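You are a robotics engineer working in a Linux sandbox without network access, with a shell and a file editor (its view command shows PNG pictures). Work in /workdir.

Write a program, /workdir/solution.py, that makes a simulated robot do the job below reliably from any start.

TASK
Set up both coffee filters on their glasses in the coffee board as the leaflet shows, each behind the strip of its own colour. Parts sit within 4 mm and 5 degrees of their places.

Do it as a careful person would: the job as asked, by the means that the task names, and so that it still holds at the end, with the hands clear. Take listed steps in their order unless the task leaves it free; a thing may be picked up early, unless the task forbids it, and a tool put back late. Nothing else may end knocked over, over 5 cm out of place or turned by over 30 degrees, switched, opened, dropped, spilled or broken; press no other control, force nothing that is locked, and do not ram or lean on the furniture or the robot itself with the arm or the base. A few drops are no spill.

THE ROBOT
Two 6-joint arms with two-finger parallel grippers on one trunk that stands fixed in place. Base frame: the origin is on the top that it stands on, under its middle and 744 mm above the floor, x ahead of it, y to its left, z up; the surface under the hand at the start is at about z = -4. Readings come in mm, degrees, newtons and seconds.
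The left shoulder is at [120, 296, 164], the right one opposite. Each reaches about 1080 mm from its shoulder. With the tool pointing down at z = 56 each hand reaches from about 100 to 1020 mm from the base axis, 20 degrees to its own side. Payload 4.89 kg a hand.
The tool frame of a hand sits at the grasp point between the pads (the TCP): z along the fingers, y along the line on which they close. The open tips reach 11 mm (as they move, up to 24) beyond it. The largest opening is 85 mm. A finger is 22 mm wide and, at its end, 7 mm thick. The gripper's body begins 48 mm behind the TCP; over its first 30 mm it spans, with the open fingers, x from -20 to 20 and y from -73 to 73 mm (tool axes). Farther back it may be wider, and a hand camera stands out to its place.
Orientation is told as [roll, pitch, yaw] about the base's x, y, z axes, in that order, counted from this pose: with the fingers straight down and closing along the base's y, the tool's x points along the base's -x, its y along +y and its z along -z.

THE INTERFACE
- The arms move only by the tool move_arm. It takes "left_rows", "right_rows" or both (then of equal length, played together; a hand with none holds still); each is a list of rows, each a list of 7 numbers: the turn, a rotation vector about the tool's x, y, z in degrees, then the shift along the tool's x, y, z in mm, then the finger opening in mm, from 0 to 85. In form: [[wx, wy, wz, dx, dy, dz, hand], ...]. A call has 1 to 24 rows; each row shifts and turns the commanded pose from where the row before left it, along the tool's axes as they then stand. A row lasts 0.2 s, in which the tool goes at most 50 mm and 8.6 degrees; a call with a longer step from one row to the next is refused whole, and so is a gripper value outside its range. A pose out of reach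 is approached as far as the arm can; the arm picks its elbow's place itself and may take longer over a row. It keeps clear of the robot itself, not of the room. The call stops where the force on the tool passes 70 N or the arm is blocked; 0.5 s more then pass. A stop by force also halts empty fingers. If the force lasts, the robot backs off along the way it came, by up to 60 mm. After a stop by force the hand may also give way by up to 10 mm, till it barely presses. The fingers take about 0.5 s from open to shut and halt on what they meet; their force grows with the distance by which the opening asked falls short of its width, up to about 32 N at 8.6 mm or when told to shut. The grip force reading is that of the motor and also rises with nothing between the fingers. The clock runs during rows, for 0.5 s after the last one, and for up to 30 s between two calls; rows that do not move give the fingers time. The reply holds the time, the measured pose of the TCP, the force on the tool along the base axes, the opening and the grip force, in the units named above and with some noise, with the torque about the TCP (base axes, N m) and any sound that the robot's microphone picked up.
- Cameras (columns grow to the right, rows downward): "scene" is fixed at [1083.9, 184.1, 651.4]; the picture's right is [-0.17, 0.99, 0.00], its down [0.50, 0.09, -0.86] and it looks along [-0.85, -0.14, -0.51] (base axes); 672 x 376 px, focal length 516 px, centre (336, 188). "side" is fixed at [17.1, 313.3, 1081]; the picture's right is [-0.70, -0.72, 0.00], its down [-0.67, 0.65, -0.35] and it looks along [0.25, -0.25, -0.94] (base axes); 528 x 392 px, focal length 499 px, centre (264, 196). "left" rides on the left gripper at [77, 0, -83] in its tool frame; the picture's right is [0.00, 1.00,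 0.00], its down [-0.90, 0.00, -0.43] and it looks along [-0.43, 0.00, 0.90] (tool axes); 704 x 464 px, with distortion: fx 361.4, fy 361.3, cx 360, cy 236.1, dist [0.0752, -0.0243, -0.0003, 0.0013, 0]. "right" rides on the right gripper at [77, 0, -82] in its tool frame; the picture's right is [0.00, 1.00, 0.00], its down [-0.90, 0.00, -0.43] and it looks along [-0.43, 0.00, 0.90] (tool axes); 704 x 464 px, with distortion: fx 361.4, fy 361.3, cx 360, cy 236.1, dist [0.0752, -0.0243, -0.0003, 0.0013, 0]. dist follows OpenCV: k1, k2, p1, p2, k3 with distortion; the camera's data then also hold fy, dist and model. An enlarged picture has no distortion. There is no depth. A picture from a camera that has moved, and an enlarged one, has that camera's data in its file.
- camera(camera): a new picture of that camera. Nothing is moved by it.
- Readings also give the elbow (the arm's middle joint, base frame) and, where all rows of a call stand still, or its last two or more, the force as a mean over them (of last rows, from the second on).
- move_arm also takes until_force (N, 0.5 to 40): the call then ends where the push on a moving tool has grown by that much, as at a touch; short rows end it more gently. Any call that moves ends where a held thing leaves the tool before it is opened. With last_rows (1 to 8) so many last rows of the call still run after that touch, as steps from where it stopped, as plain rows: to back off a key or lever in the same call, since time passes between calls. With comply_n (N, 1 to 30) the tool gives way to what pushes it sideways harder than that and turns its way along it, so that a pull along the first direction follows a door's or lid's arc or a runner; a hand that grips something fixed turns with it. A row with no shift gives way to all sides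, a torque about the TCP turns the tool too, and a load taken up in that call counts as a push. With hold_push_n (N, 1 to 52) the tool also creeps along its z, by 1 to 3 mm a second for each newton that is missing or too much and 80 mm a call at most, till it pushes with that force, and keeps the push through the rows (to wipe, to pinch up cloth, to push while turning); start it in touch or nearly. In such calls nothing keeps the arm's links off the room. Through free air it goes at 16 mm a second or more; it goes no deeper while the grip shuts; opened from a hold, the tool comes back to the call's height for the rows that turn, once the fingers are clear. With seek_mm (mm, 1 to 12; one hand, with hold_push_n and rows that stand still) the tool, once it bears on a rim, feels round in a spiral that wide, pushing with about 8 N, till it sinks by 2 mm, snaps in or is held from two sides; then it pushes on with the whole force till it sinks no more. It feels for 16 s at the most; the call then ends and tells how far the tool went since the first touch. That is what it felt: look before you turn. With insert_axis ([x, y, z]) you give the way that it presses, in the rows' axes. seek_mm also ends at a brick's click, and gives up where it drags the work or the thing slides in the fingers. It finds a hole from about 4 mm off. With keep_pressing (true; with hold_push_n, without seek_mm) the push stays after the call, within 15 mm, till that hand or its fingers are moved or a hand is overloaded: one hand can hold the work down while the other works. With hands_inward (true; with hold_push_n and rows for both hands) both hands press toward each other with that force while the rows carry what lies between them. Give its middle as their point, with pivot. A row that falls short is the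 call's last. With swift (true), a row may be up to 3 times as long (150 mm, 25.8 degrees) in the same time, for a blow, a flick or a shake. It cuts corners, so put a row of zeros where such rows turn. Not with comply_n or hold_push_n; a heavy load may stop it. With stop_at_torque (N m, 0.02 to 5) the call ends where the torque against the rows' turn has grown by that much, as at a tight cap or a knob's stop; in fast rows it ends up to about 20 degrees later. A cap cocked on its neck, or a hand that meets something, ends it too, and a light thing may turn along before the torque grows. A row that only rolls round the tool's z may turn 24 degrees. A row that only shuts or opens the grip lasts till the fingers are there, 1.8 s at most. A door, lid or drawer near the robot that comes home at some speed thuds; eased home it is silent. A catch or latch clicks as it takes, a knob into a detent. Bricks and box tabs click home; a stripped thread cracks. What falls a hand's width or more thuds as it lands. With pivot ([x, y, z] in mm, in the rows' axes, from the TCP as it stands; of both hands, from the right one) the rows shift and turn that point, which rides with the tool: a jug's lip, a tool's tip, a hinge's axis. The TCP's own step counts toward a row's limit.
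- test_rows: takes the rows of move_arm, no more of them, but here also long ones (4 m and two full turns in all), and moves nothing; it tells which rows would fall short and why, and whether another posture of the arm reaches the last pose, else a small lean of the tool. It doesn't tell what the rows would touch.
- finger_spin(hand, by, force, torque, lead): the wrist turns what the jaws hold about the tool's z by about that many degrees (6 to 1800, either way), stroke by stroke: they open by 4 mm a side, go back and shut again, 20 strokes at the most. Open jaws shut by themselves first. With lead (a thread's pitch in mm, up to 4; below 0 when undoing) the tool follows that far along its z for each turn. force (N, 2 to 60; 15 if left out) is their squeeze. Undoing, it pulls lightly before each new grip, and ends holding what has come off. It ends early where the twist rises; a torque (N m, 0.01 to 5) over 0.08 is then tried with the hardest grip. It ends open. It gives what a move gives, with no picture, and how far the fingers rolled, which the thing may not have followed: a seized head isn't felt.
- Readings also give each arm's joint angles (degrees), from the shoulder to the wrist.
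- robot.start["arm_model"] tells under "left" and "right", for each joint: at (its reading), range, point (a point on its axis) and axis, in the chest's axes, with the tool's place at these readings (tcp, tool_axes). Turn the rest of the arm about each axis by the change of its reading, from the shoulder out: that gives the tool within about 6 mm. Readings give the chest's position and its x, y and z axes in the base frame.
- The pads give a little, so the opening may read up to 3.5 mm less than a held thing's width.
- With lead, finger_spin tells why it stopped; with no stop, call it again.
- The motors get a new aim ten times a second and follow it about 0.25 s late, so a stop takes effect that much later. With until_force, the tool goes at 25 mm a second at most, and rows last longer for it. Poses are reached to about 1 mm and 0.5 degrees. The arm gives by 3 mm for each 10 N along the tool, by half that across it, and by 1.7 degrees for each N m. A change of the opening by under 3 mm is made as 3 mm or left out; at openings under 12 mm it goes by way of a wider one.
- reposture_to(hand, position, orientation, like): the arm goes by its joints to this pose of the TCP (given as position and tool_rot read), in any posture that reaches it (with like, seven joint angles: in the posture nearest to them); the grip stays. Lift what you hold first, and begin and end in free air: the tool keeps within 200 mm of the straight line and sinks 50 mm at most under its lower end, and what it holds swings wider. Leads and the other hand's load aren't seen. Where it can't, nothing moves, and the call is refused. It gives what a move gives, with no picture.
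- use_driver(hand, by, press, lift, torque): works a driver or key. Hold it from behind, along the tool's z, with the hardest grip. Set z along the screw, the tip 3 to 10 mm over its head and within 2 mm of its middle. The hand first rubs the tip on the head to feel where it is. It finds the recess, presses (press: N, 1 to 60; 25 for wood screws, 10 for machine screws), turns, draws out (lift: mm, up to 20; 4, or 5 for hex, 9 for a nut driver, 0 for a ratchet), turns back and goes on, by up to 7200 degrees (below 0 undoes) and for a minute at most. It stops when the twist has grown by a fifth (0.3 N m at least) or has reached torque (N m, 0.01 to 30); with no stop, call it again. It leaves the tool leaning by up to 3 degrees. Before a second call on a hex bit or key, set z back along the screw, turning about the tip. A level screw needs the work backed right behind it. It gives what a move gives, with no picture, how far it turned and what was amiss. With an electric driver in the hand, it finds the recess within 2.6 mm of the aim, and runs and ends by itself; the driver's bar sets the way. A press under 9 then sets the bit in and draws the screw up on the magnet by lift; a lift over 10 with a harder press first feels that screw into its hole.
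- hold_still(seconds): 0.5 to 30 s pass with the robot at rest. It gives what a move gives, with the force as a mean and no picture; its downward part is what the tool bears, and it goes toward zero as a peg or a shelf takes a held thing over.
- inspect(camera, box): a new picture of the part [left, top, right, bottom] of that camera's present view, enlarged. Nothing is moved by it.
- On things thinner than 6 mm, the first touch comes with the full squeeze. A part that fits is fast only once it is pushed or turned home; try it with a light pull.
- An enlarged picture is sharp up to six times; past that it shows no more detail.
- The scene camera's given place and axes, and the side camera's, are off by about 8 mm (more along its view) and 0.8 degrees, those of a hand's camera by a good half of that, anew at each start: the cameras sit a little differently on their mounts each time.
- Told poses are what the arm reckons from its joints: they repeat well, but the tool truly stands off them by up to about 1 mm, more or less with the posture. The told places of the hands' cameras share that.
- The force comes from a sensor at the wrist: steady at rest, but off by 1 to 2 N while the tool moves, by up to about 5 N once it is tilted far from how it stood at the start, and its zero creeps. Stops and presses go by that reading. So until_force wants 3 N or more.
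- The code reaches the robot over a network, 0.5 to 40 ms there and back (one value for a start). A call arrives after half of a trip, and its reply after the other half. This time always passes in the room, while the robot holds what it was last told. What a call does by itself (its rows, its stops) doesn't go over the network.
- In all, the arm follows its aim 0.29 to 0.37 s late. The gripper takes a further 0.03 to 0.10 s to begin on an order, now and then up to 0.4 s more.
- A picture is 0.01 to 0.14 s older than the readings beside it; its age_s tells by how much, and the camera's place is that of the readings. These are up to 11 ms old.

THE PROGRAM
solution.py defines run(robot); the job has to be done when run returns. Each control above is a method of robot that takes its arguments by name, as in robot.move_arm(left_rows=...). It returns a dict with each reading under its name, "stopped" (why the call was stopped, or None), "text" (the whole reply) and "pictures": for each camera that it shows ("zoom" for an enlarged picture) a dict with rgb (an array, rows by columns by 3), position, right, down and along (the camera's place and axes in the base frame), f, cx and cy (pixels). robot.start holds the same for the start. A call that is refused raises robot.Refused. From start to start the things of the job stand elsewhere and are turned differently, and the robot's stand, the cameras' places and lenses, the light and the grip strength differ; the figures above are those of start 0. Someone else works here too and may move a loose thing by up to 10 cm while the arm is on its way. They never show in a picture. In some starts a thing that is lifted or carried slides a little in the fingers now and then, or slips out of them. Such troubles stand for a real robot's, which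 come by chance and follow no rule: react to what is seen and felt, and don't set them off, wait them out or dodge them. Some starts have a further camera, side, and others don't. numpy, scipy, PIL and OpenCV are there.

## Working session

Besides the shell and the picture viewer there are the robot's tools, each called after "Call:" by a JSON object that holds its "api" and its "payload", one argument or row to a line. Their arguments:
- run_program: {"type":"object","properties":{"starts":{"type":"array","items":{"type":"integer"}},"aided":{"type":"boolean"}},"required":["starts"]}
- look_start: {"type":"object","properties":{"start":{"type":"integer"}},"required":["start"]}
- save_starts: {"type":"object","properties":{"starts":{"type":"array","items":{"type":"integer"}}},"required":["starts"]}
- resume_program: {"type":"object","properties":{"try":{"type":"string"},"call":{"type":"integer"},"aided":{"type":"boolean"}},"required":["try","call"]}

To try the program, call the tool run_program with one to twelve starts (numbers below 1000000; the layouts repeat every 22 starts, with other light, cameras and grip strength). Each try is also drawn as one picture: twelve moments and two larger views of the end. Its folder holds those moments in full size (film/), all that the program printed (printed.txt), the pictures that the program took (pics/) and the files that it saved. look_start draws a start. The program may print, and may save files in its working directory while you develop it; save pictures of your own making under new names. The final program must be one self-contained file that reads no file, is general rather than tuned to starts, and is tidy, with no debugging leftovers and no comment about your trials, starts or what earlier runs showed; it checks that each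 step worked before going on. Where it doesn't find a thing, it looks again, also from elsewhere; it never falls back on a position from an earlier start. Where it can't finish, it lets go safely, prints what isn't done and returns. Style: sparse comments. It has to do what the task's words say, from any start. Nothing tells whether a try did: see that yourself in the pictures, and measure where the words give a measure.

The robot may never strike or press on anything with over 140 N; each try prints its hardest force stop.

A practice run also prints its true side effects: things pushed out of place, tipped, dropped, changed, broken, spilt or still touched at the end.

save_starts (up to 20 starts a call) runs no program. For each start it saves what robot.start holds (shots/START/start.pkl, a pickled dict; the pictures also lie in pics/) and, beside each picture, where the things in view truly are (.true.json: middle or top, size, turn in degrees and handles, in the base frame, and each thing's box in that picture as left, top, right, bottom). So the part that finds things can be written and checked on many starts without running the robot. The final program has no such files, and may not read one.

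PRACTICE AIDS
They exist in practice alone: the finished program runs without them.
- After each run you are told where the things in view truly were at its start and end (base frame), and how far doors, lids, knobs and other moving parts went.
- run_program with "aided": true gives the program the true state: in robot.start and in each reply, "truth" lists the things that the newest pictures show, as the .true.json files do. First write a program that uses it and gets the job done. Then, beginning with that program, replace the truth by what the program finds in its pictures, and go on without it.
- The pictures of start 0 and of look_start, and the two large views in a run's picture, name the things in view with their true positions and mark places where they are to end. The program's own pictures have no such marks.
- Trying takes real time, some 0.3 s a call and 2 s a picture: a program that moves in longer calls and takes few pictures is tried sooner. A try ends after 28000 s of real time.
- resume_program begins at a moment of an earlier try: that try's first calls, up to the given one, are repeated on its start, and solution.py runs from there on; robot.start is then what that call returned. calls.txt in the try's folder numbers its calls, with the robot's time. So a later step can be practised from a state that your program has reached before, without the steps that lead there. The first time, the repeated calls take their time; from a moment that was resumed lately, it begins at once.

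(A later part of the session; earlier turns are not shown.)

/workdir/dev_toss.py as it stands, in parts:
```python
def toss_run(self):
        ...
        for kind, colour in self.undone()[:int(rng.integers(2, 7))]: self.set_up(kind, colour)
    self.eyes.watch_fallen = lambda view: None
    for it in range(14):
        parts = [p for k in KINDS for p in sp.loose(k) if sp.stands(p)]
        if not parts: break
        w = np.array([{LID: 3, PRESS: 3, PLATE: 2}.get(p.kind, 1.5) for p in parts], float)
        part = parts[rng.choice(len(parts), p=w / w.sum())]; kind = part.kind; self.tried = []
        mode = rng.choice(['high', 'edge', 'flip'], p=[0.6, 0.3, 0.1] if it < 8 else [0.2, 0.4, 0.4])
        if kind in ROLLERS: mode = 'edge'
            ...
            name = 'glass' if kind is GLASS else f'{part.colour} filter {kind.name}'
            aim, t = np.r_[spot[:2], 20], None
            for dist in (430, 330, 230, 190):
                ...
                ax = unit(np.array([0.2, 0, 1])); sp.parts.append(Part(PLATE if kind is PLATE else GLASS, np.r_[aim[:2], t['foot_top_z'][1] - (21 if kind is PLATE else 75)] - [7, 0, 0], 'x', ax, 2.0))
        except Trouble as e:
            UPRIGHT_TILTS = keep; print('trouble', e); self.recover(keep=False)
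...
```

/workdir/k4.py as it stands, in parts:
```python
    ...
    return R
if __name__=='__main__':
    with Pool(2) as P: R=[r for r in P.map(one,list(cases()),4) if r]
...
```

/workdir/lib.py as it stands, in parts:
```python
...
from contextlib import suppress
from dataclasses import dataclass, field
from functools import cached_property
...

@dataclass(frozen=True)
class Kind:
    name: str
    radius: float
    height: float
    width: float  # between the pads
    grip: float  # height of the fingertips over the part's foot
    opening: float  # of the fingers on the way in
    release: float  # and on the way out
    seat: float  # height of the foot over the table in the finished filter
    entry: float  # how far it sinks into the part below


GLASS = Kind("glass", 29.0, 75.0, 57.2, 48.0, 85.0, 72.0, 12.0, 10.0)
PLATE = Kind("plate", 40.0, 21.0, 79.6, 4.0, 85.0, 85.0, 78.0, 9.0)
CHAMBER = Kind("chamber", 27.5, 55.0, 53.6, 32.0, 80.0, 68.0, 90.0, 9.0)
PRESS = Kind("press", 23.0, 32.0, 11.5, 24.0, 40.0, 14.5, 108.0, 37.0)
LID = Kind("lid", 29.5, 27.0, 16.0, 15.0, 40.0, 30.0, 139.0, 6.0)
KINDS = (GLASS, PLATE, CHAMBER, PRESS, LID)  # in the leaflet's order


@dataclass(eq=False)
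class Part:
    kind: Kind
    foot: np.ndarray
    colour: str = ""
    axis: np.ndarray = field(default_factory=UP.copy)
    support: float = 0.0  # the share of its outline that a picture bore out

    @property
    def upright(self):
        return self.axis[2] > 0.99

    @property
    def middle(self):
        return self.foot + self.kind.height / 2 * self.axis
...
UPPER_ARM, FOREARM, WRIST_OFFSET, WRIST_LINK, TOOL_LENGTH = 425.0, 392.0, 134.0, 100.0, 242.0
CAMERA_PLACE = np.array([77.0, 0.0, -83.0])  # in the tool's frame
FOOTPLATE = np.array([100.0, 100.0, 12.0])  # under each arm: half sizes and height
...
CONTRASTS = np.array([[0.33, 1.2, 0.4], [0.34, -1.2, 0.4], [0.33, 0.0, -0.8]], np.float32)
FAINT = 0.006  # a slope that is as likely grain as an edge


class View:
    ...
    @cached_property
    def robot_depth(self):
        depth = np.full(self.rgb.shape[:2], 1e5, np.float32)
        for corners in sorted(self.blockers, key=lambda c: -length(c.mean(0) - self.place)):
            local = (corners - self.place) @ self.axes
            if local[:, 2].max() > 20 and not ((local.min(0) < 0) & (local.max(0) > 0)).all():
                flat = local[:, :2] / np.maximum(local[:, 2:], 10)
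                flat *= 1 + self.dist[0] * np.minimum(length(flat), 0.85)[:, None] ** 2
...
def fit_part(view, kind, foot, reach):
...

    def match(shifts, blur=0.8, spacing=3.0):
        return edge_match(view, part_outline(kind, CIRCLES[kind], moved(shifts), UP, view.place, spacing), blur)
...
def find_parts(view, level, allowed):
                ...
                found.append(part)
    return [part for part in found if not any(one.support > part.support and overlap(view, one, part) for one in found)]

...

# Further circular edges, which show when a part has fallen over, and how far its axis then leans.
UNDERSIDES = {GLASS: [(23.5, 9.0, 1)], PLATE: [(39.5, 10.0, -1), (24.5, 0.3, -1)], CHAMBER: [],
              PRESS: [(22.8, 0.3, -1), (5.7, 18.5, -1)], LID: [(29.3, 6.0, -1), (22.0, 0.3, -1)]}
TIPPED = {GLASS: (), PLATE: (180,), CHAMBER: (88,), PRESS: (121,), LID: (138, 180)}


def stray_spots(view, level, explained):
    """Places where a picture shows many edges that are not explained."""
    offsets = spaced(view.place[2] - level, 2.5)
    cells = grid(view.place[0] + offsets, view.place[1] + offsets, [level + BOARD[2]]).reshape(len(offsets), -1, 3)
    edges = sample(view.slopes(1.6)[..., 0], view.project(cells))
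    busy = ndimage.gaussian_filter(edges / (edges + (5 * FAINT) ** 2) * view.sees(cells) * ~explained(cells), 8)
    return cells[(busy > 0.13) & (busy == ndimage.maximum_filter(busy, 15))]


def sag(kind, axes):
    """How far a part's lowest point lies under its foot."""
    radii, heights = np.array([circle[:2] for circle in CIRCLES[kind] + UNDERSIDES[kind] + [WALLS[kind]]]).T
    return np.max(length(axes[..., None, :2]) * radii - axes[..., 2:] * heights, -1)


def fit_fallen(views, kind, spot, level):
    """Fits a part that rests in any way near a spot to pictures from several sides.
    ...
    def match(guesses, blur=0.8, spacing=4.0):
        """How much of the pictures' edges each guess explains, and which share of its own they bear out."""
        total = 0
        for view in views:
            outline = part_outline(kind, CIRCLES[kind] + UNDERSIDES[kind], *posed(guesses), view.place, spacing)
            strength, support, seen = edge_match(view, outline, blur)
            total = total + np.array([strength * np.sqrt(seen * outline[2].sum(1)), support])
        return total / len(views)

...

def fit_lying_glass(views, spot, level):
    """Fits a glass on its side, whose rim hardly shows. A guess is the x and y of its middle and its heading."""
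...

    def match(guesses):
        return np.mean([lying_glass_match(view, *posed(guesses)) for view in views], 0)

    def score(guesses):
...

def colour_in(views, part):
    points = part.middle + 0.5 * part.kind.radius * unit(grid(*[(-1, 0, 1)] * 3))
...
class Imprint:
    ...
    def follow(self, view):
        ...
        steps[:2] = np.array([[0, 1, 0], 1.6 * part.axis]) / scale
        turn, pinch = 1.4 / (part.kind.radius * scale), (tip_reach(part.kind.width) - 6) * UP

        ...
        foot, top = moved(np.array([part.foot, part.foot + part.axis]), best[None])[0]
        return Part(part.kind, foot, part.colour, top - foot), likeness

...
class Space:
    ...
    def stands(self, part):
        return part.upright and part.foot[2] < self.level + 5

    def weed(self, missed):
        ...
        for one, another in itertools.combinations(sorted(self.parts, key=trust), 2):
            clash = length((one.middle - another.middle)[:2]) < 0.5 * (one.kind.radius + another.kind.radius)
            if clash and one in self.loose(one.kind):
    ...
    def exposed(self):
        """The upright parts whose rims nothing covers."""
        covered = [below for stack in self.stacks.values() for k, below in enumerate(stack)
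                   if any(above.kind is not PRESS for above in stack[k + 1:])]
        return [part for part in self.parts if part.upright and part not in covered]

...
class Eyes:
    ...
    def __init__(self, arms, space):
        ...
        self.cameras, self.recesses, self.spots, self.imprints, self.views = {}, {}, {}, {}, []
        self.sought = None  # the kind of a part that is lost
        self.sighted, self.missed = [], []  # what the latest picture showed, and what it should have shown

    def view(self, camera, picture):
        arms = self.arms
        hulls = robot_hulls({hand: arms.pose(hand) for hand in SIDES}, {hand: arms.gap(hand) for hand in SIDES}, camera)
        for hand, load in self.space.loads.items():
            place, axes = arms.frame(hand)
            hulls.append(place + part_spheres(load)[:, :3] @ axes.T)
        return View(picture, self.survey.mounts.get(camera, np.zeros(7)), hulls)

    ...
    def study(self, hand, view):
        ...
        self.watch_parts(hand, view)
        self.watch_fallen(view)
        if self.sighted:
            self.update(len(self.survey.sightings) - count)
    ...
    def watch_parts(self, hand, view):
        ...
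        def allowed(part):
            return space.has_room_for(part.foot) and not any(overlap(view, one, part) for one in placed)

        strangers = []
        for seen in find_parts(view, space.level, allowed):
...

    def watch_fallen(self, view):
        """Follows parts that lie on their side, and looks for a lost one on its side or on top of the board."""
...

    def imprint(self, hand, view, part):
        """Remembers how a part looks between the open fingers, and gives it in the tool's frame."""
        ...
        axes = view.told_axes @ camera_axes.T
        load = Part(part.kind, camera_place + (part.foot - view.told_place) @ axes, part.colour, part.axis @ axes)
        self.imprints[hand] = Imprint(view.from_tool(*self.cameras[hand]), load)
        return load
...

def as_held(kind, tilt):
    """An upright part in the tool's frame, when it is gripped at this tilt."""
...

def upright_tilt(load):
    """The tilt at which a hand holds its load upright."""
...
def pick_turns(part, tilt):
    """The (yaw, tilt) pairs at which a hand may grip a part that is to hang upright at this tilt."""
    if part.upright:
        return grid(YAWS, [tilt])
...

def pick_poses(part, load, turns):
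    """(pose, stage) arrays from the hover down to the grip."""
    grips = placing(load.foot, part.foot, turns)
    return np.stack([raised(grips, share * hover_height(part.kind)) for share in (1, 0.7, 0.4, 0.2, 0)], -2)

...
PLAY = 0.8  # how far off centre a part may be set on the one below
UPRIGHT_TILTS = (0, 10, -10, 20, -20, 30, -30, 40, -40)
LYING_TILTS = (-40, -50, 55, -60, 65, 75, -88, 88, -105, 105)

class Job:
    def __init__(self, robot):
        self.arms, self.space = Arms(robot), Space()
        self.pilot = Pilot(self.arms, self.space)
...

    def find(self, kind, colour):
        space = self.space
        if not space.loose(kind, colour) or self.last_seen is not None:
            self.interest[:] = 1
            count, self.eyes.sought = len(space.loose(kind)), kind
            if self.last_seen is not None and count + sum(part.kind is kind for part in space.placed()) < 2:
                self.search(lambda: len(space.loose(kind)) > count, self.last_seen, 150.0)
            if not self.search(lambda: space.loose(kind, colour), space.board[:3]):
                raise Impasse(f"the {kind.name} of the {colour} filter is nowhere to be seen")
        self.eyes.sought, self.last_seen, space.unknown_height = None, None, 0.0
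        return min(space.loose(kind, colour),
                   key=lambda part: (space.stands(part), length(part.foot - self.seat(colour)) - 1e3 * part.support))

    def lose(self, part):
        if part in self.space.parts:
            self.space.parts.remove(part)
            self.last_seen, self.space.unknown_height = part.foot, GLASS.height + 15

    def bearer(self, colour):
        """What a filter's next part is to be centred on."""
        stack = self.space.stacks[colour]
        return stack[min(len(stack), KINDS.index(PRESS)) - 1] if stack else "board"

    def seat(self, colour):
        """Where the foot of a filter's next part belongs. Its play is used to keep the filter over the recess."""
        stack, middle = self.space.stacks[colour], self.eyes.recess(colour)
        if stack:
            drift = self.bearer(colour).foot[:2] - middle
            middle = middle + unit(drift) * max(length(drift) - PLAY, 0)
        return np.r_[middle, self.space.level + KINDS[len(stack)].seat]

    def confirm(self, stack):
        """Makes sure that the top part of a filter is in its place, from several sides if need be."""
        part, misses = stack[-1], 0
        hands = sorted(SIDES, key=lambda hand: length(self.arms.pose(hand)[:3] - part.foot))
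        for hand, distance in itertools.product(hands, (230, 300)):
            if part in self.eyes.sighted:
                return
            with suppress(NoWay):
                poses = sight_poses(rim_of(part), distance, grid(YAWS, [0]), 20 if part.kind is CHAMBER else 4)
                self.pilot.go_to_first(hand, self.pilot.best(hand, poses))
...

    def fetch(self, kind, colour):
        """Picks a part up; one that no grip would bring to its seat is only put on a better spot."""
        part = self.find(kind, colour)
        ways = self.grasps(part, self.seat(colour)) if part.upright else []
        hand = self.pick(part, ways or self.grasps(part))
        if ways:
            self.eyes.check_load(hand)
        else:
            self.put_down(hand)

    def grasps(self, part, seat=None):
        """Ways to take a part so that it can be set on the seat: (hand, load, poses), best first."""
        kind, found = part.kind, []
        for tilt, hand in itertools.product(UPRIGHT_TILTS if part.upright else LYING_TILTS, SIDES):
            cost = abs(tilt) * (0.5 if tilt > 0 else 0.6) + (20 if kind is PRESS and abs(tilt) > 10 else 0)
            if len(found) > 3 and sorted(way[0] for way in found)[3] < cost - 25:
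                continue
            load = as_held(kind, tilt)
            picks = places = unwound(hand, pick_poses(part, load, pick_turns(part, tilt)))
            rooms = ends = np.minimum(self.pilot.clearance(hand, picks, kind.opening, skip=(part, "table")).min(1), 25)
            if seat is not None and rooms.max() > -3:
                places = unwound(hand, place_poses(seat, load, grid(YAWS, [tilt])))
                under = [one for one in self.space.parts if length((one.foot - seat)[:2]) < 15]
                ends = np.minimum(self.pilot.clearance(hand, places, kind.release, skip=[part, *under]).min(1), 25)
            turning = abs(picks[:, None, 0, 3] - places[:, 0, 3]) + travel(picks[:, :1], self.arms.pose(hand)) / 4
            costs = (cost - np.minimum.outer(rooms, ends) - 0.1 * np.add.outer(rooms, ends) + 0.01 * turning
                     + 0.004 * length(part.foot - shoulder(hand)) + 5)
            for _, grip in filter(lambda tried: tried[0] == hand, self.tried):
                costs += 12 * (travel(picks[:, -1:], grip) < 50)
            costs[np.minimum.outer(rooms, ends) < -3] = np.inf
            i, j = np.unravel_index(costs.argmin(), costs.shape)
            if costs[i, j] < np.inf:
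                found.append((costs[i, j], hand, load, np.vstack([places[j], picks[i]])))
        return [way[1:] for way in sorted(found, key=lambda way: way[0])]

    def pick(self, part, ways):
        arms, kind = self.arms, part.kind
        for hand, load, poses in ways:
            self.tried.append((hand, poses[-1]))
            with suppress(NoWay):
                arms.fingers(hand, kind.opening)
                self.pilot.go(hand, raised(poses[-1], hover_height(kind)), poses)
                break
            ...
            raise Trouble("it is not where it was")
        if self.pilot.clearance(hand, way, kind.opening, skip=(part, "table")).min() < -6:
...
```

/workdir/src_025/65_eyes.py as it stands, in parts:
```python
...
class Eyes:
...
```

```bash
cd /workdir && cat > k11.py <<'E'
# stray-spot statistics: false ones on replays of ordinary runs, true ones on the toss pictures
import pickle,glob,sys,rp,numpy as np,lib
from lib import *
from scipy import spatial
from multiprocessing import Pool
def spots(view, level, explained):
    offsets = spaced(view.place[2] - level, 2.5)
    cells = grid(view.place[0] + offsets, view.place[1] + offsets, [level + BOARD[2]]).reshape(len(offsets), -1, 3)
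    out=[]; mask=(view.sees(cells) & ~explained(cells))[...,None]
    for blur,f in ((1.6,5),(1.6,2.5),(0.8,2.5)):
        edges = sample(view.slopes(blur), view.project(cells))
        T = ndimage.gaussian_filter(edges / (edges[...,:1] + (f * FAINT) ** 2) * mask, (8,8,0))
        busy=T[...,0]-length(T[...,1:])
        pk=(busy > 0.02) & (busy == ndimage.maximum_filter(busy, 15)); out.append(np.c_[cells[pk],busy[pk]])
    return out
def explainer(space,view):
    def explained(cells):
        rays = unit(view.place - cells)
        edges = spatial.KDTree(view.project(board_outline(space.board[None], view.place)[0][0]))
        known = [edges.query(view.project(cells),distance_upper_bound=40)[0] < 6 * view.scale(space.board[:3]), space.on_table(cells) < 15, rays[...,2]<0.7]
        known += [space.to_leaflet(cells + t * rays) < 25 for t in range(0, 330, 55)]
        known += [length(np.cross(p.middle - cells, rays)) < np.hypot(p.kind.radius, p.kind.height / 2) + 6 for p in space.parts]
        return np.any(known, 0)
    return explained
def false(run):
    m=rp.module(run); m.debug=lambda *a:None; job=m.Job(rp.Replay(run)); old=job.eyes.look; F=[]
    def look(hand):
        v=old(hand)
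        if len(job.space.parts)==10 and not job.space.loads and v.place[2]>250:
            S=spots(v,job.space.level,explainer(job.space,v)); F.append((S,[crop(v,s[:3],50,100)[0] for s in S[1]]))
        return v
    job.eyes.look=look
    try: job.run()
    except rp.End as e: print(run,e)
    return F
import k4
from k2 import crop,sheet
def true(c):
    s=k4.setup(c)
    if not s: return None
    d,v,t,k,cen,lv,board,explained=s
    return k.name,t['tilt'],[max([0,*S[length(np.cross(S[:,:3]-cen,unit(v.place-cen)))<45,3]]) for S in spots(v,lv,explained)]
if __name__=='__main__':
    with Pool(2) as P:
        F=sum(P.map(false,sorted(glob.glob('runs/023_*'))[:8],1),[]); T=[t for t in P.map(true,list(k4.cases()),8) if t]
    for j in range(3):
        b=np.concatenate([f[0][j][:,3] for f in F]); print('variant',j,'views',len(F),'false per view',[(t,round((b>t).sum()/len(F),2)) for t in (.04,.06,.08,.1,.14,.18)])
        for k in KINDS: print('  ',k.name,np.round(np.percentile([t[2][j] for t in T if t[0]==k.name],[0,5,20,50]),2),end='')
        print()
    I=sorted([(s[3],im) for S,ims in F for s,im in zip(S[1],ims)],key=lambda a:-a[0])[:112:2]
    for b,im in I: cv2.putText(im,f'{b:.2f}',(2,12),0,.42,(0,255,255))
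    sheet([im for _,im in I],14)
E
OMP_NUM_THREADS=1 python k11.py 2>&1 | sed 's/np.float64//g'
```

```text
variant 0 views 96 false per view [(0.04, (2.38)), (0.06, (1.66)), (0.08, (1.23)), (0.1, (0.73)), (0.14, (0.33)), (0.18, (0.06))]
   glass [0.12 0.14 0.17 0.22]   plate [0.1  0.12 0.18 0.27]   chamber [0.11 0.15 0.23 0.3 ]   press [0.1  0.13 0.18 0.22]   lid [0.16 0.19 0.23 0.29]
variant 1 views 96 false per view [(0.04, (8.04)), (0.06, (5.75)), (0.08, (4.1)), (0.1, (2.72)), (0.14, (1.61)), (0.18, (0.96))]
   glass [0.22 0.26 0.3  0.37]   plate [0.   0.22 0.34 0.42]   chamber [0.19 0.26 0.34 0.44]   press [0.19 0.24 0.27 0.33]   lid [0.26 0.29 0.35 0.44]
variant 2 views 96 false per view [(0.04, (4.82)), (0.06, (3.51)), (0.08, (2.71)), (0.1, (1.71)), (0.14, (0.84)), (0.18, (0.36))]
   glass [0.15 0.18 0.23 0.27]   plate [0.18 0.2  0.26 0.35]   chamber [0.15 0.2  0.27 0.33]   press [0.13 0.15 0.21 0.26]   lid [0.18 0.21 0.26 0.31]
```

View /workdir/v/a.png

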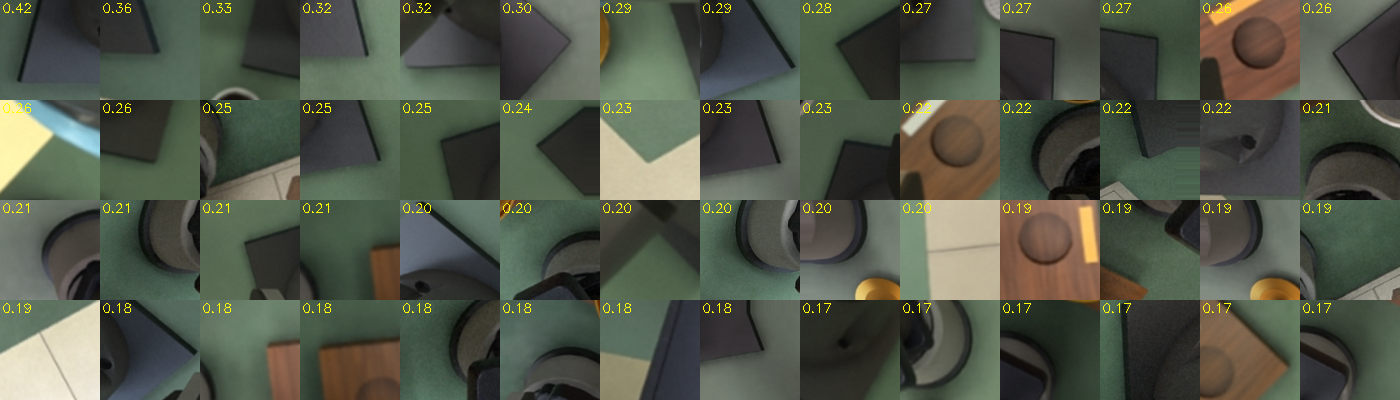

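```bash
cd /workdir && python - <<'E'
from ed import edit
edit('src/10_head.py',
(('@dataclass(frozen=True)\nclass Kind:','KINDS = ('),'''@dataclass(frozen=True)
class Grip:
    width: float  # between the pads
    pinch: float  # its height over the part's foot
    beyond: float  # how far the fingertips reach past it
    floor: float  # the height that they have to stay over
    opening: float = 85.0  # of the fingers on the way in
    release: float = 85.0  # and on the way out


@dataclass(frozen=True)
class Kind:
    name: str
    radius: float
    height: float
    seat: float  # height of the foot over the table in the finished filter
    entry: float  # how far it sinks into the part below
    grip: Grip


GLASS = Kind("glass", 29.0, 75.0, 12.0, 10.0, Grip(57.2, 58.0, 10.0, 3.0, release=72.0))
PLATE = Kind("plate", 40.0, 21.0, 78.0, 9.0, Grip(79.6, 12.5, 8.5, 3.0))
CHAMBER = Kind("chamber", 27.5, 55.0, 90.0, 9.0, Grip(53.6, 42.0, 10.0, 3.0, 80.0, 68.0))
PRESS = Kind("press", 23.0, 32.0, 108.0, 37.0, Grip(11.5, 28.0, 4.0, 3.0, 40.0, 14.5))
LID = Kind("lid", 29.5, 27.0, 139.0, 6.0, Grip(16.0, 21.0, 6.0, 13.0, 40.0, 30.0))
'''),
('''a picture bore out

''','''a picture bore out
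    grip: Grip = None  # by which it is held

'''),
('''    @property
    def middle(self):''','''    @property
    def lean(self):
        return np.degrees(np.arccos(np.clip(self.axis[2], -1, 1)))

    @property
    def middle(self):'''),
('''    @property
    def upright(self):
        return self.axis[2] > 0.99

''',''),
('import dataclass, field','import dataclass, field, replace'))
edit('src/30_view.py',
('''    def robot_depth(self):
        depth = np.full(self.rgb.shape[:2], 1e5, np.float32)
        for corners in sorted(self.blockers, key''','''    def robot_depth(self):
        return self.depth_of(self.blockers)

    def depth_of(self, hulls):
        depth = np.full(self.rgb.shape[:2], FAR, np.float32)
        for corners in sorted(hulls, key'''),
('as an edge\n','as an edge\nFAR = 1e5\n'))
edit('src/53_fallen.py',
(('# Further circular','def sag('),'''# Further circular edges, which show when a part has fallen over, and how far its axis then leans.
UNDERSIDES = {GLASS: [(23.5, 9.0, 1)], PLATE: [(39.5, 10.0, -1), (24.5, 0.3, -1)], CHAMBER: [],
              PRESS: [(22.8, 0.3, -1), (5.7, 18.5, -1)], LID: [(29.3, 6.0, -1), (22.0, 0.3, -1)]}
TIPPED = {GLASS: (87.5,), PLATE: (180,), CHAMBER: (88,), PRESS: (121,), LID: (138, 180)}


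def stray_spots(view, level, hulls):
    """Places where a picture shows edges of many directions, apart from the robot and the hulls given."""
    offsets = spaced(view.place[2] - level, 2.5)
    cells = grid(view.place[0] + offsets, view.place[1] + offsets, [level + BOARD[2]]).reshape(len(offsets), -1, 3)
    pixels = view.project(cells)
    free = ndimage.minimum_filter(sample(view.depth_of(view.blockers + hulls), pixels, cv2.INTER_NEAREST) == FAR, 5)
    edges = sample(view.slopes(1.6), pixels) * (free & view.sees(cells))[..., None]
    tensor = ndimage.gaussian_filter(edges / (edges[..., :1] + (5 * FAINT) ** 2), (8, 8, 0))
    busy = tensor[..., 0] - length(tensor[..., 1:])
    return cells[(busy > 0.11) & (busy == ndimage.maximum_filter(busy, 15))]


'''),
(('def fit_fallen(','    def match('),'''def fit_fallen(views, kind, spot, level, vacant):
    """Fits a part that rests in any way near a spot to pictures from several sides.
    A guess is the x and y of its rim, its lift off the table and the turn that tips it."""
    def posed(guesses):
        axes = Rotation.from_rotvec(guesses[:, 3:] @ np.eye(2, 3), degrees=True).apply(UP)
        lifts = np.clip(guesses[:, 2], -3, BOARD[2] + 4)
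        return np.c_[guesses[:, :2] - rim_height(kind) * axes[:, :2], level + lifts + sag(kind, axes)], axes

'''),
('''        total = 0
        for view in views:
            outline = part_outline(kind, CIRCLES[kind] + UNDERSIDES[kind], *posed(guesses), view.place, spacing)''',
'''        (feet, axes), total = posed(guesses), 0
        for view in views:
            outline = part_outline(kind, CIRCLES[kind] + UNDERSIDES[kind], feet, axes, view.place, spacing)'''),
('return total / len(views)','return total / len(views) * vacant(feet + kind.height / 2 * axes)'),
(('def fit_lying_glass(','    def match(guesses):\n        return np.mean'),'''def fit_lying_glass(views, spot, level, vacant):
    """Fits a glass on its side, whose rim hardly shows. A guess is the x and y of its middle and its heading."""
    def posed(guesses):
        axes = unit(heading(guesses[:, 2]) + UP / np.tan(np.radians(TIPPED[GLASS])))
        return np.c_[guesses[:, :2], level + sag(GLASS, axes) + GLASS.height / 2 * axes[:, 2]], axes

'''),
('for view in views], 0)\n','for view in views], 0) * vacant(guesses)\n'),
(('def colour_in(',None),'''def find_fallen(views, kind, spot, level, others):
    """The best fit of a part of this kind near a spot and clear of other parts."""
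    def vacant(middles):
        return np.all([length(middles[:, :2] - other.middle[:2]) > kind.radius for other in others], 0)

    part = fit_fallen(views, kind, spot, level, vacant)
    if kind is GLASS:
        return part if part.support > 0.5 else fit_lying_glass(views, spot, level, vacant)
    body = part.middle + 0.5 * kind.radius * unit(grid(*[(-1, 0, 1)] * 3))
    return replace(part, colour=colour_of(np.vstack([view.tone(body) for view in views])))
'''.replace('other.middle','one.middle').replace('for other in','for one in')))
edit('src/54_imprint.py',('tip_reach(part.kind.width)','tip_reach(part.grip.width)'),
('Part(part.kind, foot, part.colour, top - foot), likeness','replace(part, foot=foot, axis=top - foot), likeness'))
edit('src/60_space.py',('return part.upright and part.foot[2]','return part.lean < 8 and part.foot[2]'),
('"""The upright parts whose rims nothing covers."""','"""The parts on the table or in their places whose rims nothing covers."""'),
('if part.upright and part not in covered]','if (self.stands(part) or part in self.placed()) and part not in covered]'))
edit('src/65_eyes.py',
('''        self.sought = None  # the kind of a part that is lost
        self.sighted, self.missed = [], []  # what the latest picture showed, and what it should have shown
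''','''        self.latest = None
        self.sighted, self.missed = [], []  # what the latest picture showed, and what it should have shown
'''),
('''        self.sighted, self.missed = [], []
        self.watch_board''','''        self.latest, self.sighted, self.missed = view, [], []
        self.watch_board'''),
('        self.watch_fallen(view)\n',''),
('''            return space.has_room_for(part.foot) and not any(overlap(view, one, part) for one in placed)
''','''            return space.has_room_for(part.foot) and not any(
                overlap(view, one, part) for one in space.parts if not space.stands(one))
'''),
(('    def watch_fallen(','    def imprint('),'''    def strays(self, known):
        """Spots on the table where the latest picture shows something besides the known parts."""
        space, view = self.space, self.latest
        if view is None:
            return []
        hulls = [part.middle + 1.25 * (part_spheres(part)[:, :3] - part.middle) for part in space.parts if part in known]
        hulls.append(from_frame(space.leaflet, grid((-1.05, 1.05), (-0.05, 1), (0, 1)) * LEAFLET
                                + grid((0, 0), (1, 0), (0, 1)).T[1:].prod(0)[:, None] * [0, 140, 0]))
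        (points,), (tangents,), _ = board_outline(space.board[None], view.place)
        spots = stray_spots(view, space.level, hulls + list(np.stack([points - 3 * tangents, points + 3 * tangents], 1)))
        return spots[space.on_table(spots) > 0]

    def identify(self, kind, spot, views, known, missed):
        """Takes note of a fallen part that pictures from several sides show near a spot."""
        space = self.space
        part = find_fallen(views, kind, spot, space.level, [part for part in space.parts if part in known])
        debug("  examined", spot.round(), len(views), "->", part.middle.round(), round(part.lean), part.colour, round(part.support, 2))
        if part.support > 0.45 and not space.stands(part):
            space.parts.append(part)
            space.weed(missed)

'''),
('''        load = Part(part.kind, camera_place + (part.foot - view.told_place) @ axes, part.colour, part.axis @ axes)
''','''        load = replace(part, foot=camera_place + (part.foot - view.told_place) @ axes, axis=part.axis @ axes)
'''))
edit('src/75_grasp.py',
(('def as_held(','def upright_tilt('),'''def grip_on(part):
    """A part that lies more or less upside down is taken by its rim."""
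    return Grip(2 * part.kind.radius, 5.0, 8.0, -np.inf) if part.lean > 105 else part.kind.grip


def as_held(kind, grip, tilt):
    """A part in the tool's frame, gripped so that it hangs upright at this tilt."""
    axis = UP @ tool_axes(np.array([0, 0, 0, 0, tilt], float))
    pinch = max(grip.pinch, grip.floor - grip.beyond * axis[2] + FINGER_WIDTH / 2 * abs(axis[0]))
    return Part(kind, (tip_reach(grip.width) - grip.beyond) * UP - pinch * axis, axis=axis, grip=grip)


'''),
(('    if part.upright:','def pick_poses('),'''    if abs(part.axis[2]) > 0.99:
        return grid(YAWS, [wrap(tilt + 180 * (part.lean > 90))])
    return np.array([[bearing(way * part.axis), wrap(tilt + way * part.lean)] for way in (-1, 1)])


def hover_height(grip):
    """From the grip up to where the fingertips clear every loose part."""
    return GLASS.height + 25 - grip.pinch + grip.beyond


'''),
('share * hover_height(part.kind)','share * hover_height(load.grip)'))
edit('src/20_body.py',("CAMERA_PLACE = np","FINGER_WIDTH = 22.0\nCAMERA_PLACE = np"))
edit('src/80_job.py',
(('UPRIGHT_TILTS = ','\n\nclass Job'),'''TILTS = sorted(range(140, -141, -10), key=abs)
LOW_TILTS = (-45, 60)  # the range in which a hand can work close over the table
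RIGHTING = {GLASS: 20, PLATE: 75, CHAMBER: 20, PRESS: 40, LID: 50}  # from this lean a part falls back on its foot
'''),
(('    def find(self','    def lose('),'''    def find(self, kind, colour):
        space = self.space
        if self.last_seen is not None and sum(part.kind is kind for part in space.parts) < 2:
            self.retrieve(kind, self.last_seen, 150.0)
        for _ in space.stacks:
            if not space.loose(kind, colour):
                self.retrieve(kind, space.board[:3], 400.0)
        if not space.loose(kind, colour):
            raise Impasse(f"the {kind.name} of the {colour} filter is nowhere to be seen")
        self.last_seen, space.unknown_height = None, 0.0
        return min(space.loose(kind, colour),
                   key=lambda part: (space.stands(part), length(part.foot - self.seat(colour)) - 1e3 * part.support))

    def retrieve(self, kind, middle, width):
        """Searches for a missing part, and looks closely at all that may be it."""
        known, examined = list(self.space.parts), []

        def found():
            strays = self.eyes.strays(known)
            while True:
                new = [part.middle for part in self.space.loose(kind) if part not in known]
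                leads = [spot for spot in new or strays if all(length(spot - done) > 50 for done in examined)]
                if not leads:
                    return bool(new)
                examined.append(min(leads, key=lambda spot: length(spot - middle)))
                self.examine(kind, examined[-1], known)

        self.interest[:], self.eyes.latest = 1, None
        self.search(found, middle, width)

    def examine(self, kind, spot, known):
        """Looks at a spot from three sides, to tell whether and how a part lies there."""
        views, missed = [], []
        poses = np.vstack([sight_poses(spot, distance, grid(YAWS, [0]), 22, aside)
                           for distance, aside in grid((230, 300), (-20, 0, 20))])
        rays = poses[:, :3] + tool_axes(poses) @ CAMERA_PLACE - spot
        hidden = 30 - np.minimum(self.space.to_things(spot + np.multiply.outer((90, 130, 170), unit(rays))).min(0), 30)
        for hand in sorted(SIDES, key=lambda hand: length(self.arms.pose(hand)[:3] - spot)):
            with suppress(NoWay):
                while len(views) < 3:
                    alike = np.max([unit(rays) @ unit(view.place - spot) for view in views] + [0 * hidden + 0.8], 0)
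                    extra, fresh = 150 * alike + 0.5 * hidden + 0.1 * length(rays), alike < 0.96
                    self.pilot.go_to_first(hand, self.pilot.best(hand, poses[fresh], extra[fresh]))
                    views.append(self.eyes.look(hand))
                    missed += self.eyes.missed
        if len(views) > 1:
            self.eyes.identify(kind, spot, views, known, missed)

'''),
(('    def fetch(','            costs = (cost - np'),'''    def fetch(self, kind, colour):
        """Picks a part up. One that has fallen, or that no grip would bring to its seat, is only put on a better spot."""
        part = self.find(kind, colour)
        ways = self.grasps(part, self.seat(colour)) if self.space.stands(part) else []
        try:
            hand = self.pick(part, ways or self.grasps(part))
        except Trouble:
            if len(self.tried) > 2 or not self.space.stands(part):
                self.lose(part)
            raise
        if ways:
            self.eyes.check_load(hand)
        else:
            self.put_down(hand)

    def grasps(self, part, seat=None):
        """Ways to take a part so that it can be set on the seat: (hand, load, poses), best first."""
        kind, grip, found = part.kind, grip_on(part), []
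        for tilt, hand in itertools.product([tilt for tilt in TILTS if seat is None or abs(tilt) <= 40], SIDES):
            cost = abs(tilt) * (0.5 if tilt > 0 else 0.6) + (20 if kind is PRESS and abs(tilt) > 10 else 0)
            cost += 0 if rights_itself(kind, tilt) else 20
            turns = pick_turns(part, tilt)
            turns = turns[abs(turns[:, 1]) < 65]
            if not len(turns) or len(found) > 3 and sorted(way[0] for way in found)[3] < cost - 25:
                continue
            load = as_held(kind, grip, tilt)
            picks = places = unwound(hand, pick_poses(part, load, turns))
            rooms = ends = np.minimum(self.pilot.clearance(hand, picks, grip.opening, skip=(part, "table")).min(1), 25)
            if seat is not None and rooms.max() > -3:
                places = unwound(hand, place_poses(seat, load, grid(YAWS, [tilt])))
                under = [one for one in self.space.parts if length((one.foot - seat)[:2]) < 15]
                ends = np.minimum(self.pilot.clearance(hand, places, grip.release, skip=[part, *under]).min(1), 25)
            turning = abs(picks[:, None, 0, 3] - places[:, 0, 3]) + travel(picks[:, :1], self.arms.pose(hand)) / 4
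'''),
('''            for _, grip in filter(lambda tried: tried[0] == hand, self.tried):
                costs += 12 * (travel(picks[:, -1:], grip) < 50)''','''            for _, pose in filter(lambda tried: tried[0] == hand, self.tried):
                costs += 12 * (travel(picks[:, -1:], pose) < 50)'''),
('arms, kind = self.arms, part.kind\n','arms, grip = self.arms, grip_on(part)\n'),
('arms.fingers(hand, kind.opening)','arms.fingers(hand, grip.opening)'),
('raised(poses[-1], hover_height(kind))','raised(poses[-1], hover_height(grip))'),
('way, kind.opening, skip','way, grip.opening, skip'),
('kind.height - kind.grip + 12','part.kind.height - grip.pinch + grip.beyond + 12'),
('seen = copy.copy(part)','seen = replace(part, grip=grip)'),
('max(kind.width - 10, 0)) - kind.width)','max(grip.width - 10, 0)) - grip.width)'),
('turns), kind.release, skip=under)','turns), load.grip.release, skip=under)'),
('''        arms = self.arms
        del self.space.loads[hand]
        self.space.parts.append(part)
        arms.fingers(hand, part.kind.release)
        arms.follow(hand, [arms.pose(hand), raised(arms.pose(hand), hover_height(part.kind))], 15)
''','''        arms, grip = self.arms, self.space.loads.pop(hand).grip
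        self.space.parts.append(part)
        arms.fingers(hand, grip.release)
        arms.follow(hand, [arms.pose(hand), raised(arms.pose(hand), hover_height(grip))], 15)
'''),
(('        lean = np.sign(tilt) * LYING','            if rooms.max() > 5:'),'''        lean = 0.0 if rights_itself(kind, tilt) else np.sign(tilt) * TIPPED[kind][0]
        turns = grid(YAWS, [np.clip(tilt - lean, *LOW_TILTS)])
        lift = sag(kind, tool_axes(np.r_[UP, turns[0]]) @ load.axis) * UP
        for spot in self.free_spots(arms.pose(hand)[:3])[:90:2]:
            ways = unwound(hand, place_poses(spot + lift, load, turns))
            rooms = self.pilot.clearance(hand, ways, load.grip.release, skip=("table",)).min(1)
            if lean:
                slant = -40 * np.sign(lean)
                later = place_poses(spot + lift, as_held(kind, load.grip, lean + slant), grid(YAWS, [slant]))
                rooms = np.minimum(rooms, self.pilot.clearance(hand, later, 85, skip=("table",)).min(1))
'''),
('''                self.release(hand, Part(kind, spot, load.colour, tool_axes(way[-1]) @ load.axis if lean else UP))
''','''                part = Part(kind, spot, load.colour)
                self.release(hand, part)
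                if lean:
                    self.lose(part)
'''),
('load.kind.width - 5','load.grip.width - 5'),
('''

class Job:''','''

def rights_itself(kind, tilt):
    """Whether a part that hangs upright at this tilt of the hand can be stood on the table."""
    return abs(tilt - np.clip(tilt, *LOW_TILTS)) < RIGHTING[kind] + 2


class Job:'''))
E
grep -n "kind\.\(width\|opening\|release\)\|\.upright\|ROLLERS\|LYING\|sought" src/*.py; ./build.sh; OMP_NUM_THREADS=1 python - <<'E'
from lib import *
sp=Space(); sp.table=np.array([300,0,0,0.]); sp.table_half=np.array([500,900.]); sp.set_walls(); sp.unknown_height=0
for kind in KINDS:
    for lean in TIPPED[kind]:
        ax=Rotation.from_rotvec([0,lean,0],degrees=True).apply(UP); p=Part(kind,np.array([450,100,sag(kind,ax)]),axis=ax); g=grip_on(p); o=[]
        for u in sorted(TILTS):
            t=pick_turns(p,u); t=t[abs(t[:,1])<65]
            if not len(t) or not rights_itself(kind,u): continue
            L=as_held(kind,g,u); a=sp.clearance('left',pick_poses(p,L,t)[0,-1],85,skip=('table',))[0,2]
            tt=np.array([0,np.clip(u,*LOW_TILTS)]); lift=sag(kind,tool_axes(np.r_[UP,tt])@L.axis)
            b=sp.clearance('left',place_poses(np.array([450,100,lift]),L,tt)[-1],85,skip=('table',))[0,2]
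            o.append(f'u{u}/p{t[0,1]:.0f}:{a:.0f},{b:.0f}')
        print(kind.name,lean,*o)
E
```

```text
glass 87.5 u-60/p28:57,50 u-50/p38:47,48 u-40/p48:33,57 u-30/p58:17,80 u30/p-58:-14,85 u40/p-48:10,73 u50/p-38:33,59 u60/p-28:55,42 u70/p-18:65,46 u80/p-8:70,47
plate 180 u-120/p60:-31,21 u120/p-60:-34,14 u130/p-50:-11,17
chamber 88 u-60/p28:57,35 u-50/p38:46,32 u-40/p48:32,42 u-30/p58:16,64 u30/p-58:-15,70 u40/p-48:9,58 u50/p-38:32,43 u60/p-28:54,27 u70/p-18:65,31 u80/p-8:70,33
press 121 u-80/p41:36,7 u-70/p51:21,4 u-60/p61:3,1 u60/p-61:-29,-9 u70/p-51:-5,-5 u80/p-41:19,-1 u90/p-31:42,2 u100/p-21:57,5
lid 138 u-90/p48:26,9 u-80/p58:10,5 u80/p-58:-21,-3 u90/p-48:3,0 u100/p-38:26,3 u110/p-28:48,7
lid 180
```

```bash
cd /workdir && python - <<'E'
from ed import edit
edit('src/80_job.py',('LOW_TILTS = (-45, 60)','LOW_TILTS = (-43, 56)'),('{GLASS: 20, PLATE: 75, CHAMBER: 20, PRESS: 40, LID: 50}','{GLASS: 20, PLATE: 78, CHAMBER: 25, PRESS: 45, LID: 55}'),('RIGHTING[kind] + 2','RIGHTING[kind]'),('if rooms.max() > 5:','if rooms.max() > 2:'))
edit('src/65_eyes.py',(('        hulls.append(from_frame(space.leaflet','        (points,), (tangents,)'),
'''        hulls.append(from_frame(space.leaflet, LEAFLET * np.vstack([grid((-1.05, 1.05), (front, 1), [z])
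                                                                    for front, z in ((-0.05, 0), (0.72, 1))])))
'''))
s=open('dev_toss.py').read()
a=s.index("            aim, t = np.r_"); b=s.index("        except Trouble as e:")
s=s[:a]+'''            self.last_seen = here[:3]; self.tried = []; n0 = r.n; print('TOSS', it, mode, name, 'from', spot.round(), 'call', r.n); r.tag = name
            colour = part.colour or 'gold'; hide = [p for p in sp.loose(kind)]; ok = False
            for k in range(8):
                try:
                    p = self.find(kind, colour)
                    if p in hide: p = ([q for q in sp.loose(kind) if q not in hide] + [None])[0]
                    if p is None: break
                    if sp.stands(p):
                        if k == 0 or p in self.eyes.sighted: ok = True; break
                        with suppress(NoWay): self.pilot.go_to_first(hand, self.pilot.best(hand, sight_poses(p.foot, 230, grid(YAWS, [0]), 20))); self.eyes.look(hand)
                        if p not in self.eyes.sighted: self.lose(p)
                        continue
                    self.fetch(kind, colour)
                except Trouble as e: print('  trouble', e, r.n); self.recover(keep=False)
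                except Impasse as e: print('  impasse', e); break
            T = r.truth if isinstance(r.truth, list) else r.truth['things']
            print('  RESULT', ok, r.n - n0, [(x['centre'], x['tilt']) for x in T if name in x['name']])
            if not ok: return
'''+s[b:]
s=s.replace("    self.eyes.watch_fallen = lambda view: None\n","").replace("range(14)","range(7)").replace("{LID: 3, PRESS: 3, PLATE: 2}.get(p.kind, 1.5)","{LID: 3, PRESS: 3, PLATE: 1}.get(p.kind, 1.2)").replace("p=[0.6, 0.3, 0.1] if it < 8 else [0.2, 0.4, 0.4]","p=[0.7, 0.3, 0] if kind is not PLATE else [0, 0.7, 0.3]").replace("kind in ROLLERS","kind in (GLASS, CHAMBER)").replace("kind.width","kind.grip.width")
open('dev_right.py','w').write(s)
E
./build.sh dev_rec.py dev_right.py && python -c "import solution"
```

```text
(no output)
```

Call:
{"api": "run_program", "payload": {
  "starts": [318,319,320,321],
  "aided": true
}}

```text
start 318: the program ran to its end; ended at 50 s after 36 calls; force stops 0; side effects: none; picture: runs/027_start318/film.png
truly, at the start (base frame, mm): coffee glass middle [308.0, 6.0, 29.0], turned -106.0 degrees; silver filter plate middle [251.0, -385.0, 2.0], turned 10.0 degrees; silver filter chamber middle [418.0, 178.0, 19.0], turned -86.0 degrees; silver filter press middle [-52.0, -275.0, 7.0], turned 6.0 degrees; silver filter lid middle [246.0, 333.0, 5.0], turned -31.0 degrees; coffee glass middle [279.0, -249.0, 29.0], turned -87.0 degrees; gold filter plate middle [236.0, 227.0, 2.0], turned 165.0 degrees; gold filter chamber middle [263.0, -142.0, 19.0], turned 72.0 degrees; gold filter press middle [309.0, 108.0, 7.0], turned -3.0 degrees; gold filter lid middle [127.0, -232.0, 5.0], turned 123.0 degrees; coffee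 filter leaflet middle [520.0, -83.0, 124.0], turned -103.0 degrees; coffee board middle [168.0, -42.0, 2.0], turned -102.0 degrees
truly, at the end (base frame, mm): coffee glass middle [308.0, 6.0, 29.0], turned -106.0 degrees; silver filter plate middle [251.0, -385.0, 2.0], turned 10.0 degrees; silver filter chamber middle [418.0, 178.0, 19.0], turned -86.0 degrees; silver filter press middle [-52.0, -275.0, 7.0], turned 6.0 degrees; silver filter lid middle [246.0, 333.0, 5.0], turned -31.0 degrees; coffee glass middle [279.0, -249.0, 29.0], turned -87.0 degrees; gold filter plate middle [236.0, 227.0, 2.0], turned 165.0 degrees; gold filter chamber middle [263.0, -142.0, 19.0], turned 72.0 degrees; gold filter press middle [309.0, 108.0, 7.0], turned -3.0 degrees; gold filter lid middle [127.0, -232.0, 5.0], turned 123.0 degrees

start 319: the program ran to its end; ended at 88 s after 56 calls; force stops 0; side effects: none; picture: runs/027_start319/film.png
truly, at the start (base frame, mm): coffee glass middle [171.0, -257.0, 29.0], turned 15.0 degrees; silver filter plate middle [323.0, 258.0, 2.0], turned -147.0 degrees; silver filter chamber middle [405.0, -206.0, 19.0], turned 96.0 degrees; silver filter press middle [194.0, 383.0, 7.0], turned -103.0 degrees; silver filter lid middle [413.0, -398.0, 5.0], turned -77.0 degrees; coffee glass middle [2.0, 105.0, 29.0], turned 76.0 degrees; gold filter plate middle [27.0, -103.0, 2.0], turned 85.0 degrees; gold filter chamber middle [166.0, 169.0, 19.0], turned 153.0 degrees; gold filter press middle [200.0, -345.0, 7.0], turned -143.0 degrees; gold filter lid middle [356.0, 61.0, 5.0], turned 120.0 degrees; coffee board middle [176.0, -66.0, 2.0], turned 95.0 degrees
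truly, at the end (base frame, mm): coffee glass middle [171.0, -257.0, 29.0], turned 15.0 degrees; silver filter plate middle [323.0, 258.0, 2.0], turned -147.0 degrees; silver filter chamber middle [405.0, -206.0, 19.0], turned 96.0 degrees; silver filter press middle [194.0, 383.0, 7.0], turned -103.0 degrees; silver filter lid middle [413.0, -398.0, 5.0], turned -77.0 degrees; coffee glass middle [2.0, 105.0, 29.0], turned 76.0 degrees; gold filter plate middle [27.0, -103.0, 2.0], turned 85.0 degrees; gold filter chamber middle [166.0, 169.0, 19.0], turned 153.0 degrees; gold filter press middle [200.0, -345.0, 7.0], turned -143.0 degrees; gold filter lid middle [356.0, 61.0, 5.0], turned 120.0 degrees; coffee board middle [176.0, -66.0, 2.0], turned 95.0 degrees; coffee filter leaflet middle [-169.0, -94.0, 124.0], turned 95.0 degrees

start 320: the program ran to its end; ended at 207 s after 132 calls; force stops 0; side effects: none; picture: runs/027_start320/film.png
truly, at the start (base frame, mm): coffee glass middle [230.0, 358.0, 32.0], turned -97.0 degrees; silver filter plate middle [264.0, -199.0, 5.0], turned 40.0 degrees; silver filter chamber middle [324.0, 337.0, 22.0], turned -91.0 degrees; silver filter press middle [88.0, -22.0, 10.0], turned -74.0 degrees; silver filter lid middle [390.0, 242.0, 8.0], turned 117.0 degrees; coffee glass middle [459.0, -32.0, 32.0], turned -111.0 degrees; gold filter plate middle [34.0, 218.0, 5.0], turned -115.0 degrees; gold filter chamber middle [479.0, -164.0, 22.0], turned 63.0 degrees; gold filter press middle [256.0, 511.0, 10.0], turned -67.0 degrees; gold filter lid middle [354.0, -314.0, 8.0], turned -155.0 degrees; coffee board middle [255.0, 111.0, 5.0], turned -80.0 degrees; coffee filter leaflet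 middle [582.0, 222.0, 127.0], turned -78.0 degrees
truly, at the end (base frame, mm): coffee glass middle [243.0, 175.0, 44.0], turned -146.0 degrees; silver filter plate middle [264.0, -199.0, 5.0], turned 40.0 degrees; silver filter chamber middle [324.0, 337.0, 22.0], turned -91.0 degrees; silver filter press middle [88.0, -22.0, 10.0], turned -74.0 degrees; silver filter lid middle [390.0, 242.0, 8.0], turned 117.0 degrees; coffee glass middle [267.0, 47.0, 44.0], turned 159.0 degrees; gold filter plate middle [34.0, 218.0, 5.0], turned -115.0 degrees; gold filter chamber middle [479.0, -164.0, 22.0], turned 63.0 degrees; gold filter press middle [256.0, 511.0, 10.0], turned -67.0 degrees; gold filter lid middle [354.0, -314.0, 8.0], turned -155.0 degrees; coffee board middle [255.0, 111.0, 5.0], turned -80.0 degrees; coffee filter leaflet middle [582.0, 222.0, 127.0], turned -78.0 degrees

start 321: the program ran to its end; ended at 186 s after 149 calls; force stops 0; side effects: none; picture: runs/027_start321/film.png
truly, at the start (base frame, mm): coffee glass middle [369.0, 350.0, 30.0], turned -89.0 degrees; silver filter plate middle [417.0, 61.0, 3.0], turned -64.0 degrees; silver filter chamber middle [227.0, 328.0, 20.0], turned 116.0 degrees; silver filter press middle [389.0, 191.0, 8.0], turned 72.0 degrees; silver filter lid middle [462.0, 297.0, 6.0], turned -78.0 degrees; coffee glass middle [286.0, -85.0, 30.0], turned -72.0 degrees; gold filter plate middle [258.0, 456.0, 3.0], turned 59.0 degrees; gold filter chamber middle [405.0, -165.0, 20.0], turned -101.0 degrees; gold filter press middle [181.0, 623.0, 8.0], turned 28.0 degrees; gold filter lid middle [314.0, -240.0, 6.0], turned -100.0 degrees; coffee filter leaflet middle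 [618.0, 243.0, 125.0], turned -90.0 degrees; coffee board middle [271.0, 134.0, 3.0], turned -89.0 degrees
truly, at the end (base frame, mm): coffee glass middle [269.0, 199.0, 42.0], turned -49.0 degrees; silver filter plate middle [269.0, 198.0, 81.0], turned -104.0 degrees; silver filter chamber middle [227.0, 328.0, 20.0], turned 116.0 degrees; silver filter press middle [389.0, 191.0, 8.0], turned 72.0 degrees; silver filter lid middle [462.0, 297.0, 6.0], turned -78.0 degrees; coffee glass middle [273.0, 69.0, 42.0], turned -142.0 degrees; gold filter plate middle [273.0, 70.0, 81.0], turned 169.0 degrees; gold filter chamber middle [405.0, -165.0, 20.0], turned -101.0 degrees; gold filter press middle [181.0, 623.0, 8.0], turned 28.0 degrees; gold filter lid middle [314.0, -240.0, 6.0], turned -100.0 degrees; coffee board middle [271.0, 134.0, 3.0], turned -89.0 degrees
```

```bash
cd /workdir && for d in runs/027_*; do tail -4 $d/out.txt | head -2; done; sed -i 's/UPRIGHT_TILTS/TILTS/g' dev_right.py; ./build.sh dev_rec.py dev_right.py && cat > names.py <<'E'
"""undefined and unused global names"""
import ast,builtins,sys,re
src=open(sys.argv[1]).read(); t=ast.parse(src)
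defined=set(dir(builtins)); used=set()
for n in ast.walk(t):
    if isinstance(n,(ast.FunctionDef,ast.ClassDef)): defined.add(n.name)
    elif isinstance(n,ast.Name): (used if isinstance(n.ctx,ast.Load) else defined).add(n.id)
    elif isinstance(n,ast.arg): defined.add(n.arg)
    elif isinstance(n,ast.alias): defined.add((n.asname or n.name).split('.')[0])
    elif isinstance(n,ast.ExceptHandler) and n.name: defined.add(n.name)
attrs={n.attr for n in ast.walk(t) if isinstance(n,ast.Attribute) and isinstance(n.ctx,ast.Load)}
print('undefined',used-defined); print('unused',sorted(defined-used-attrs-set(dir(builtins))))
print('long',[(i+1,len(l)) for i,l in enumerate(src.split('\n')) if len(l)>120 and 'debug(' not in l][:40])
E
python names.py solution.py | head -1; OMP_NUM_THREADS=1 python - <<'E'
# offline smoke test of strays/identify on a toss replay
import rp,lib,k8,numpy as np
lib.debug=print
job=lib.Job(rp.Replay('runs/026_start311')); job.get_bearings()
for case in k8.cases():
    if case[0][0].endswith('311'):
        V=k8.views_of(case); k=k8.KN[case[0][1].split()[-1]]
        if len(V)>1:
            job.eyes.latest=V[-1]; S=job.eyes.strays(list(job.space.parts)); s=S[lib.length(S-case[0][3]).argmin()]; print(case[0][1:3],np.round(case[0][3]),len(S),end=' ')
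            job.eyes.identify(k,s,V,list(job.space.parts),[]); print('    ',[(h,round(lib.upright_tilt(l)),p[-1,3:].round()) for h,l,p in job.grasps(job.space.parts[-1])[:2]])
E
```

```text
           ^^^^^^^^^^^^^
NameError: name 'UPRIGHT_TILTS' is not defined
           ^^^^^^^^^^^^^
NameError: name 'UPRIGHT_TILTS' is not defined
           ^^^^^^^^^^^^^
NameError: name 'UPRIGHT_TILTS' is not defined
           ^^^^^^^^^^^^^
NameError: name 'UPRIGHT_TILTS' is not defined
undefined set()
('silver filter lid', 180) [ 353. -128.    8.] 3   examined [ 361. -122.   17.] 3 -> [ 353. -128.    8.] 179 silver 0.86
     [('right', 140, array([-70., -40.])), ('left', 140, array([-70., -40.]))]
('gold filter lid', 138) [155. 151.  10.] 3   examined [154. 135.  17.] 3 -> [156. 151.  10.] 140 gold 0.86
     []
('coffee glass', 87) [  52. -110.   22.] 2   examined [  78. -110.   17.] 3 -> [  52. -110.   22.] 88  0.82
     [('right', 120, array([-9., 32.])), ('left', 120, array([-9., 32.]))]
('silver filter chamber', 34) [294.   4.  31.] 4   examined [315.  13.  17.] 2 -> [294.   4.  32.] 36 silver 0.76
     [('left', 20, array([-192.,  -16.])), ('right', 20, array([168., -16.]))]
('gold filter press', 121) [   7. -206.    8.] 2   examined [   5. -227.   17.] 2 -> [   7. -205.    9.] 122 gold 0.68
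     [('left', 130, array([-122.,    8.])), ('left', 140, array([-122.,   18.]))]
```

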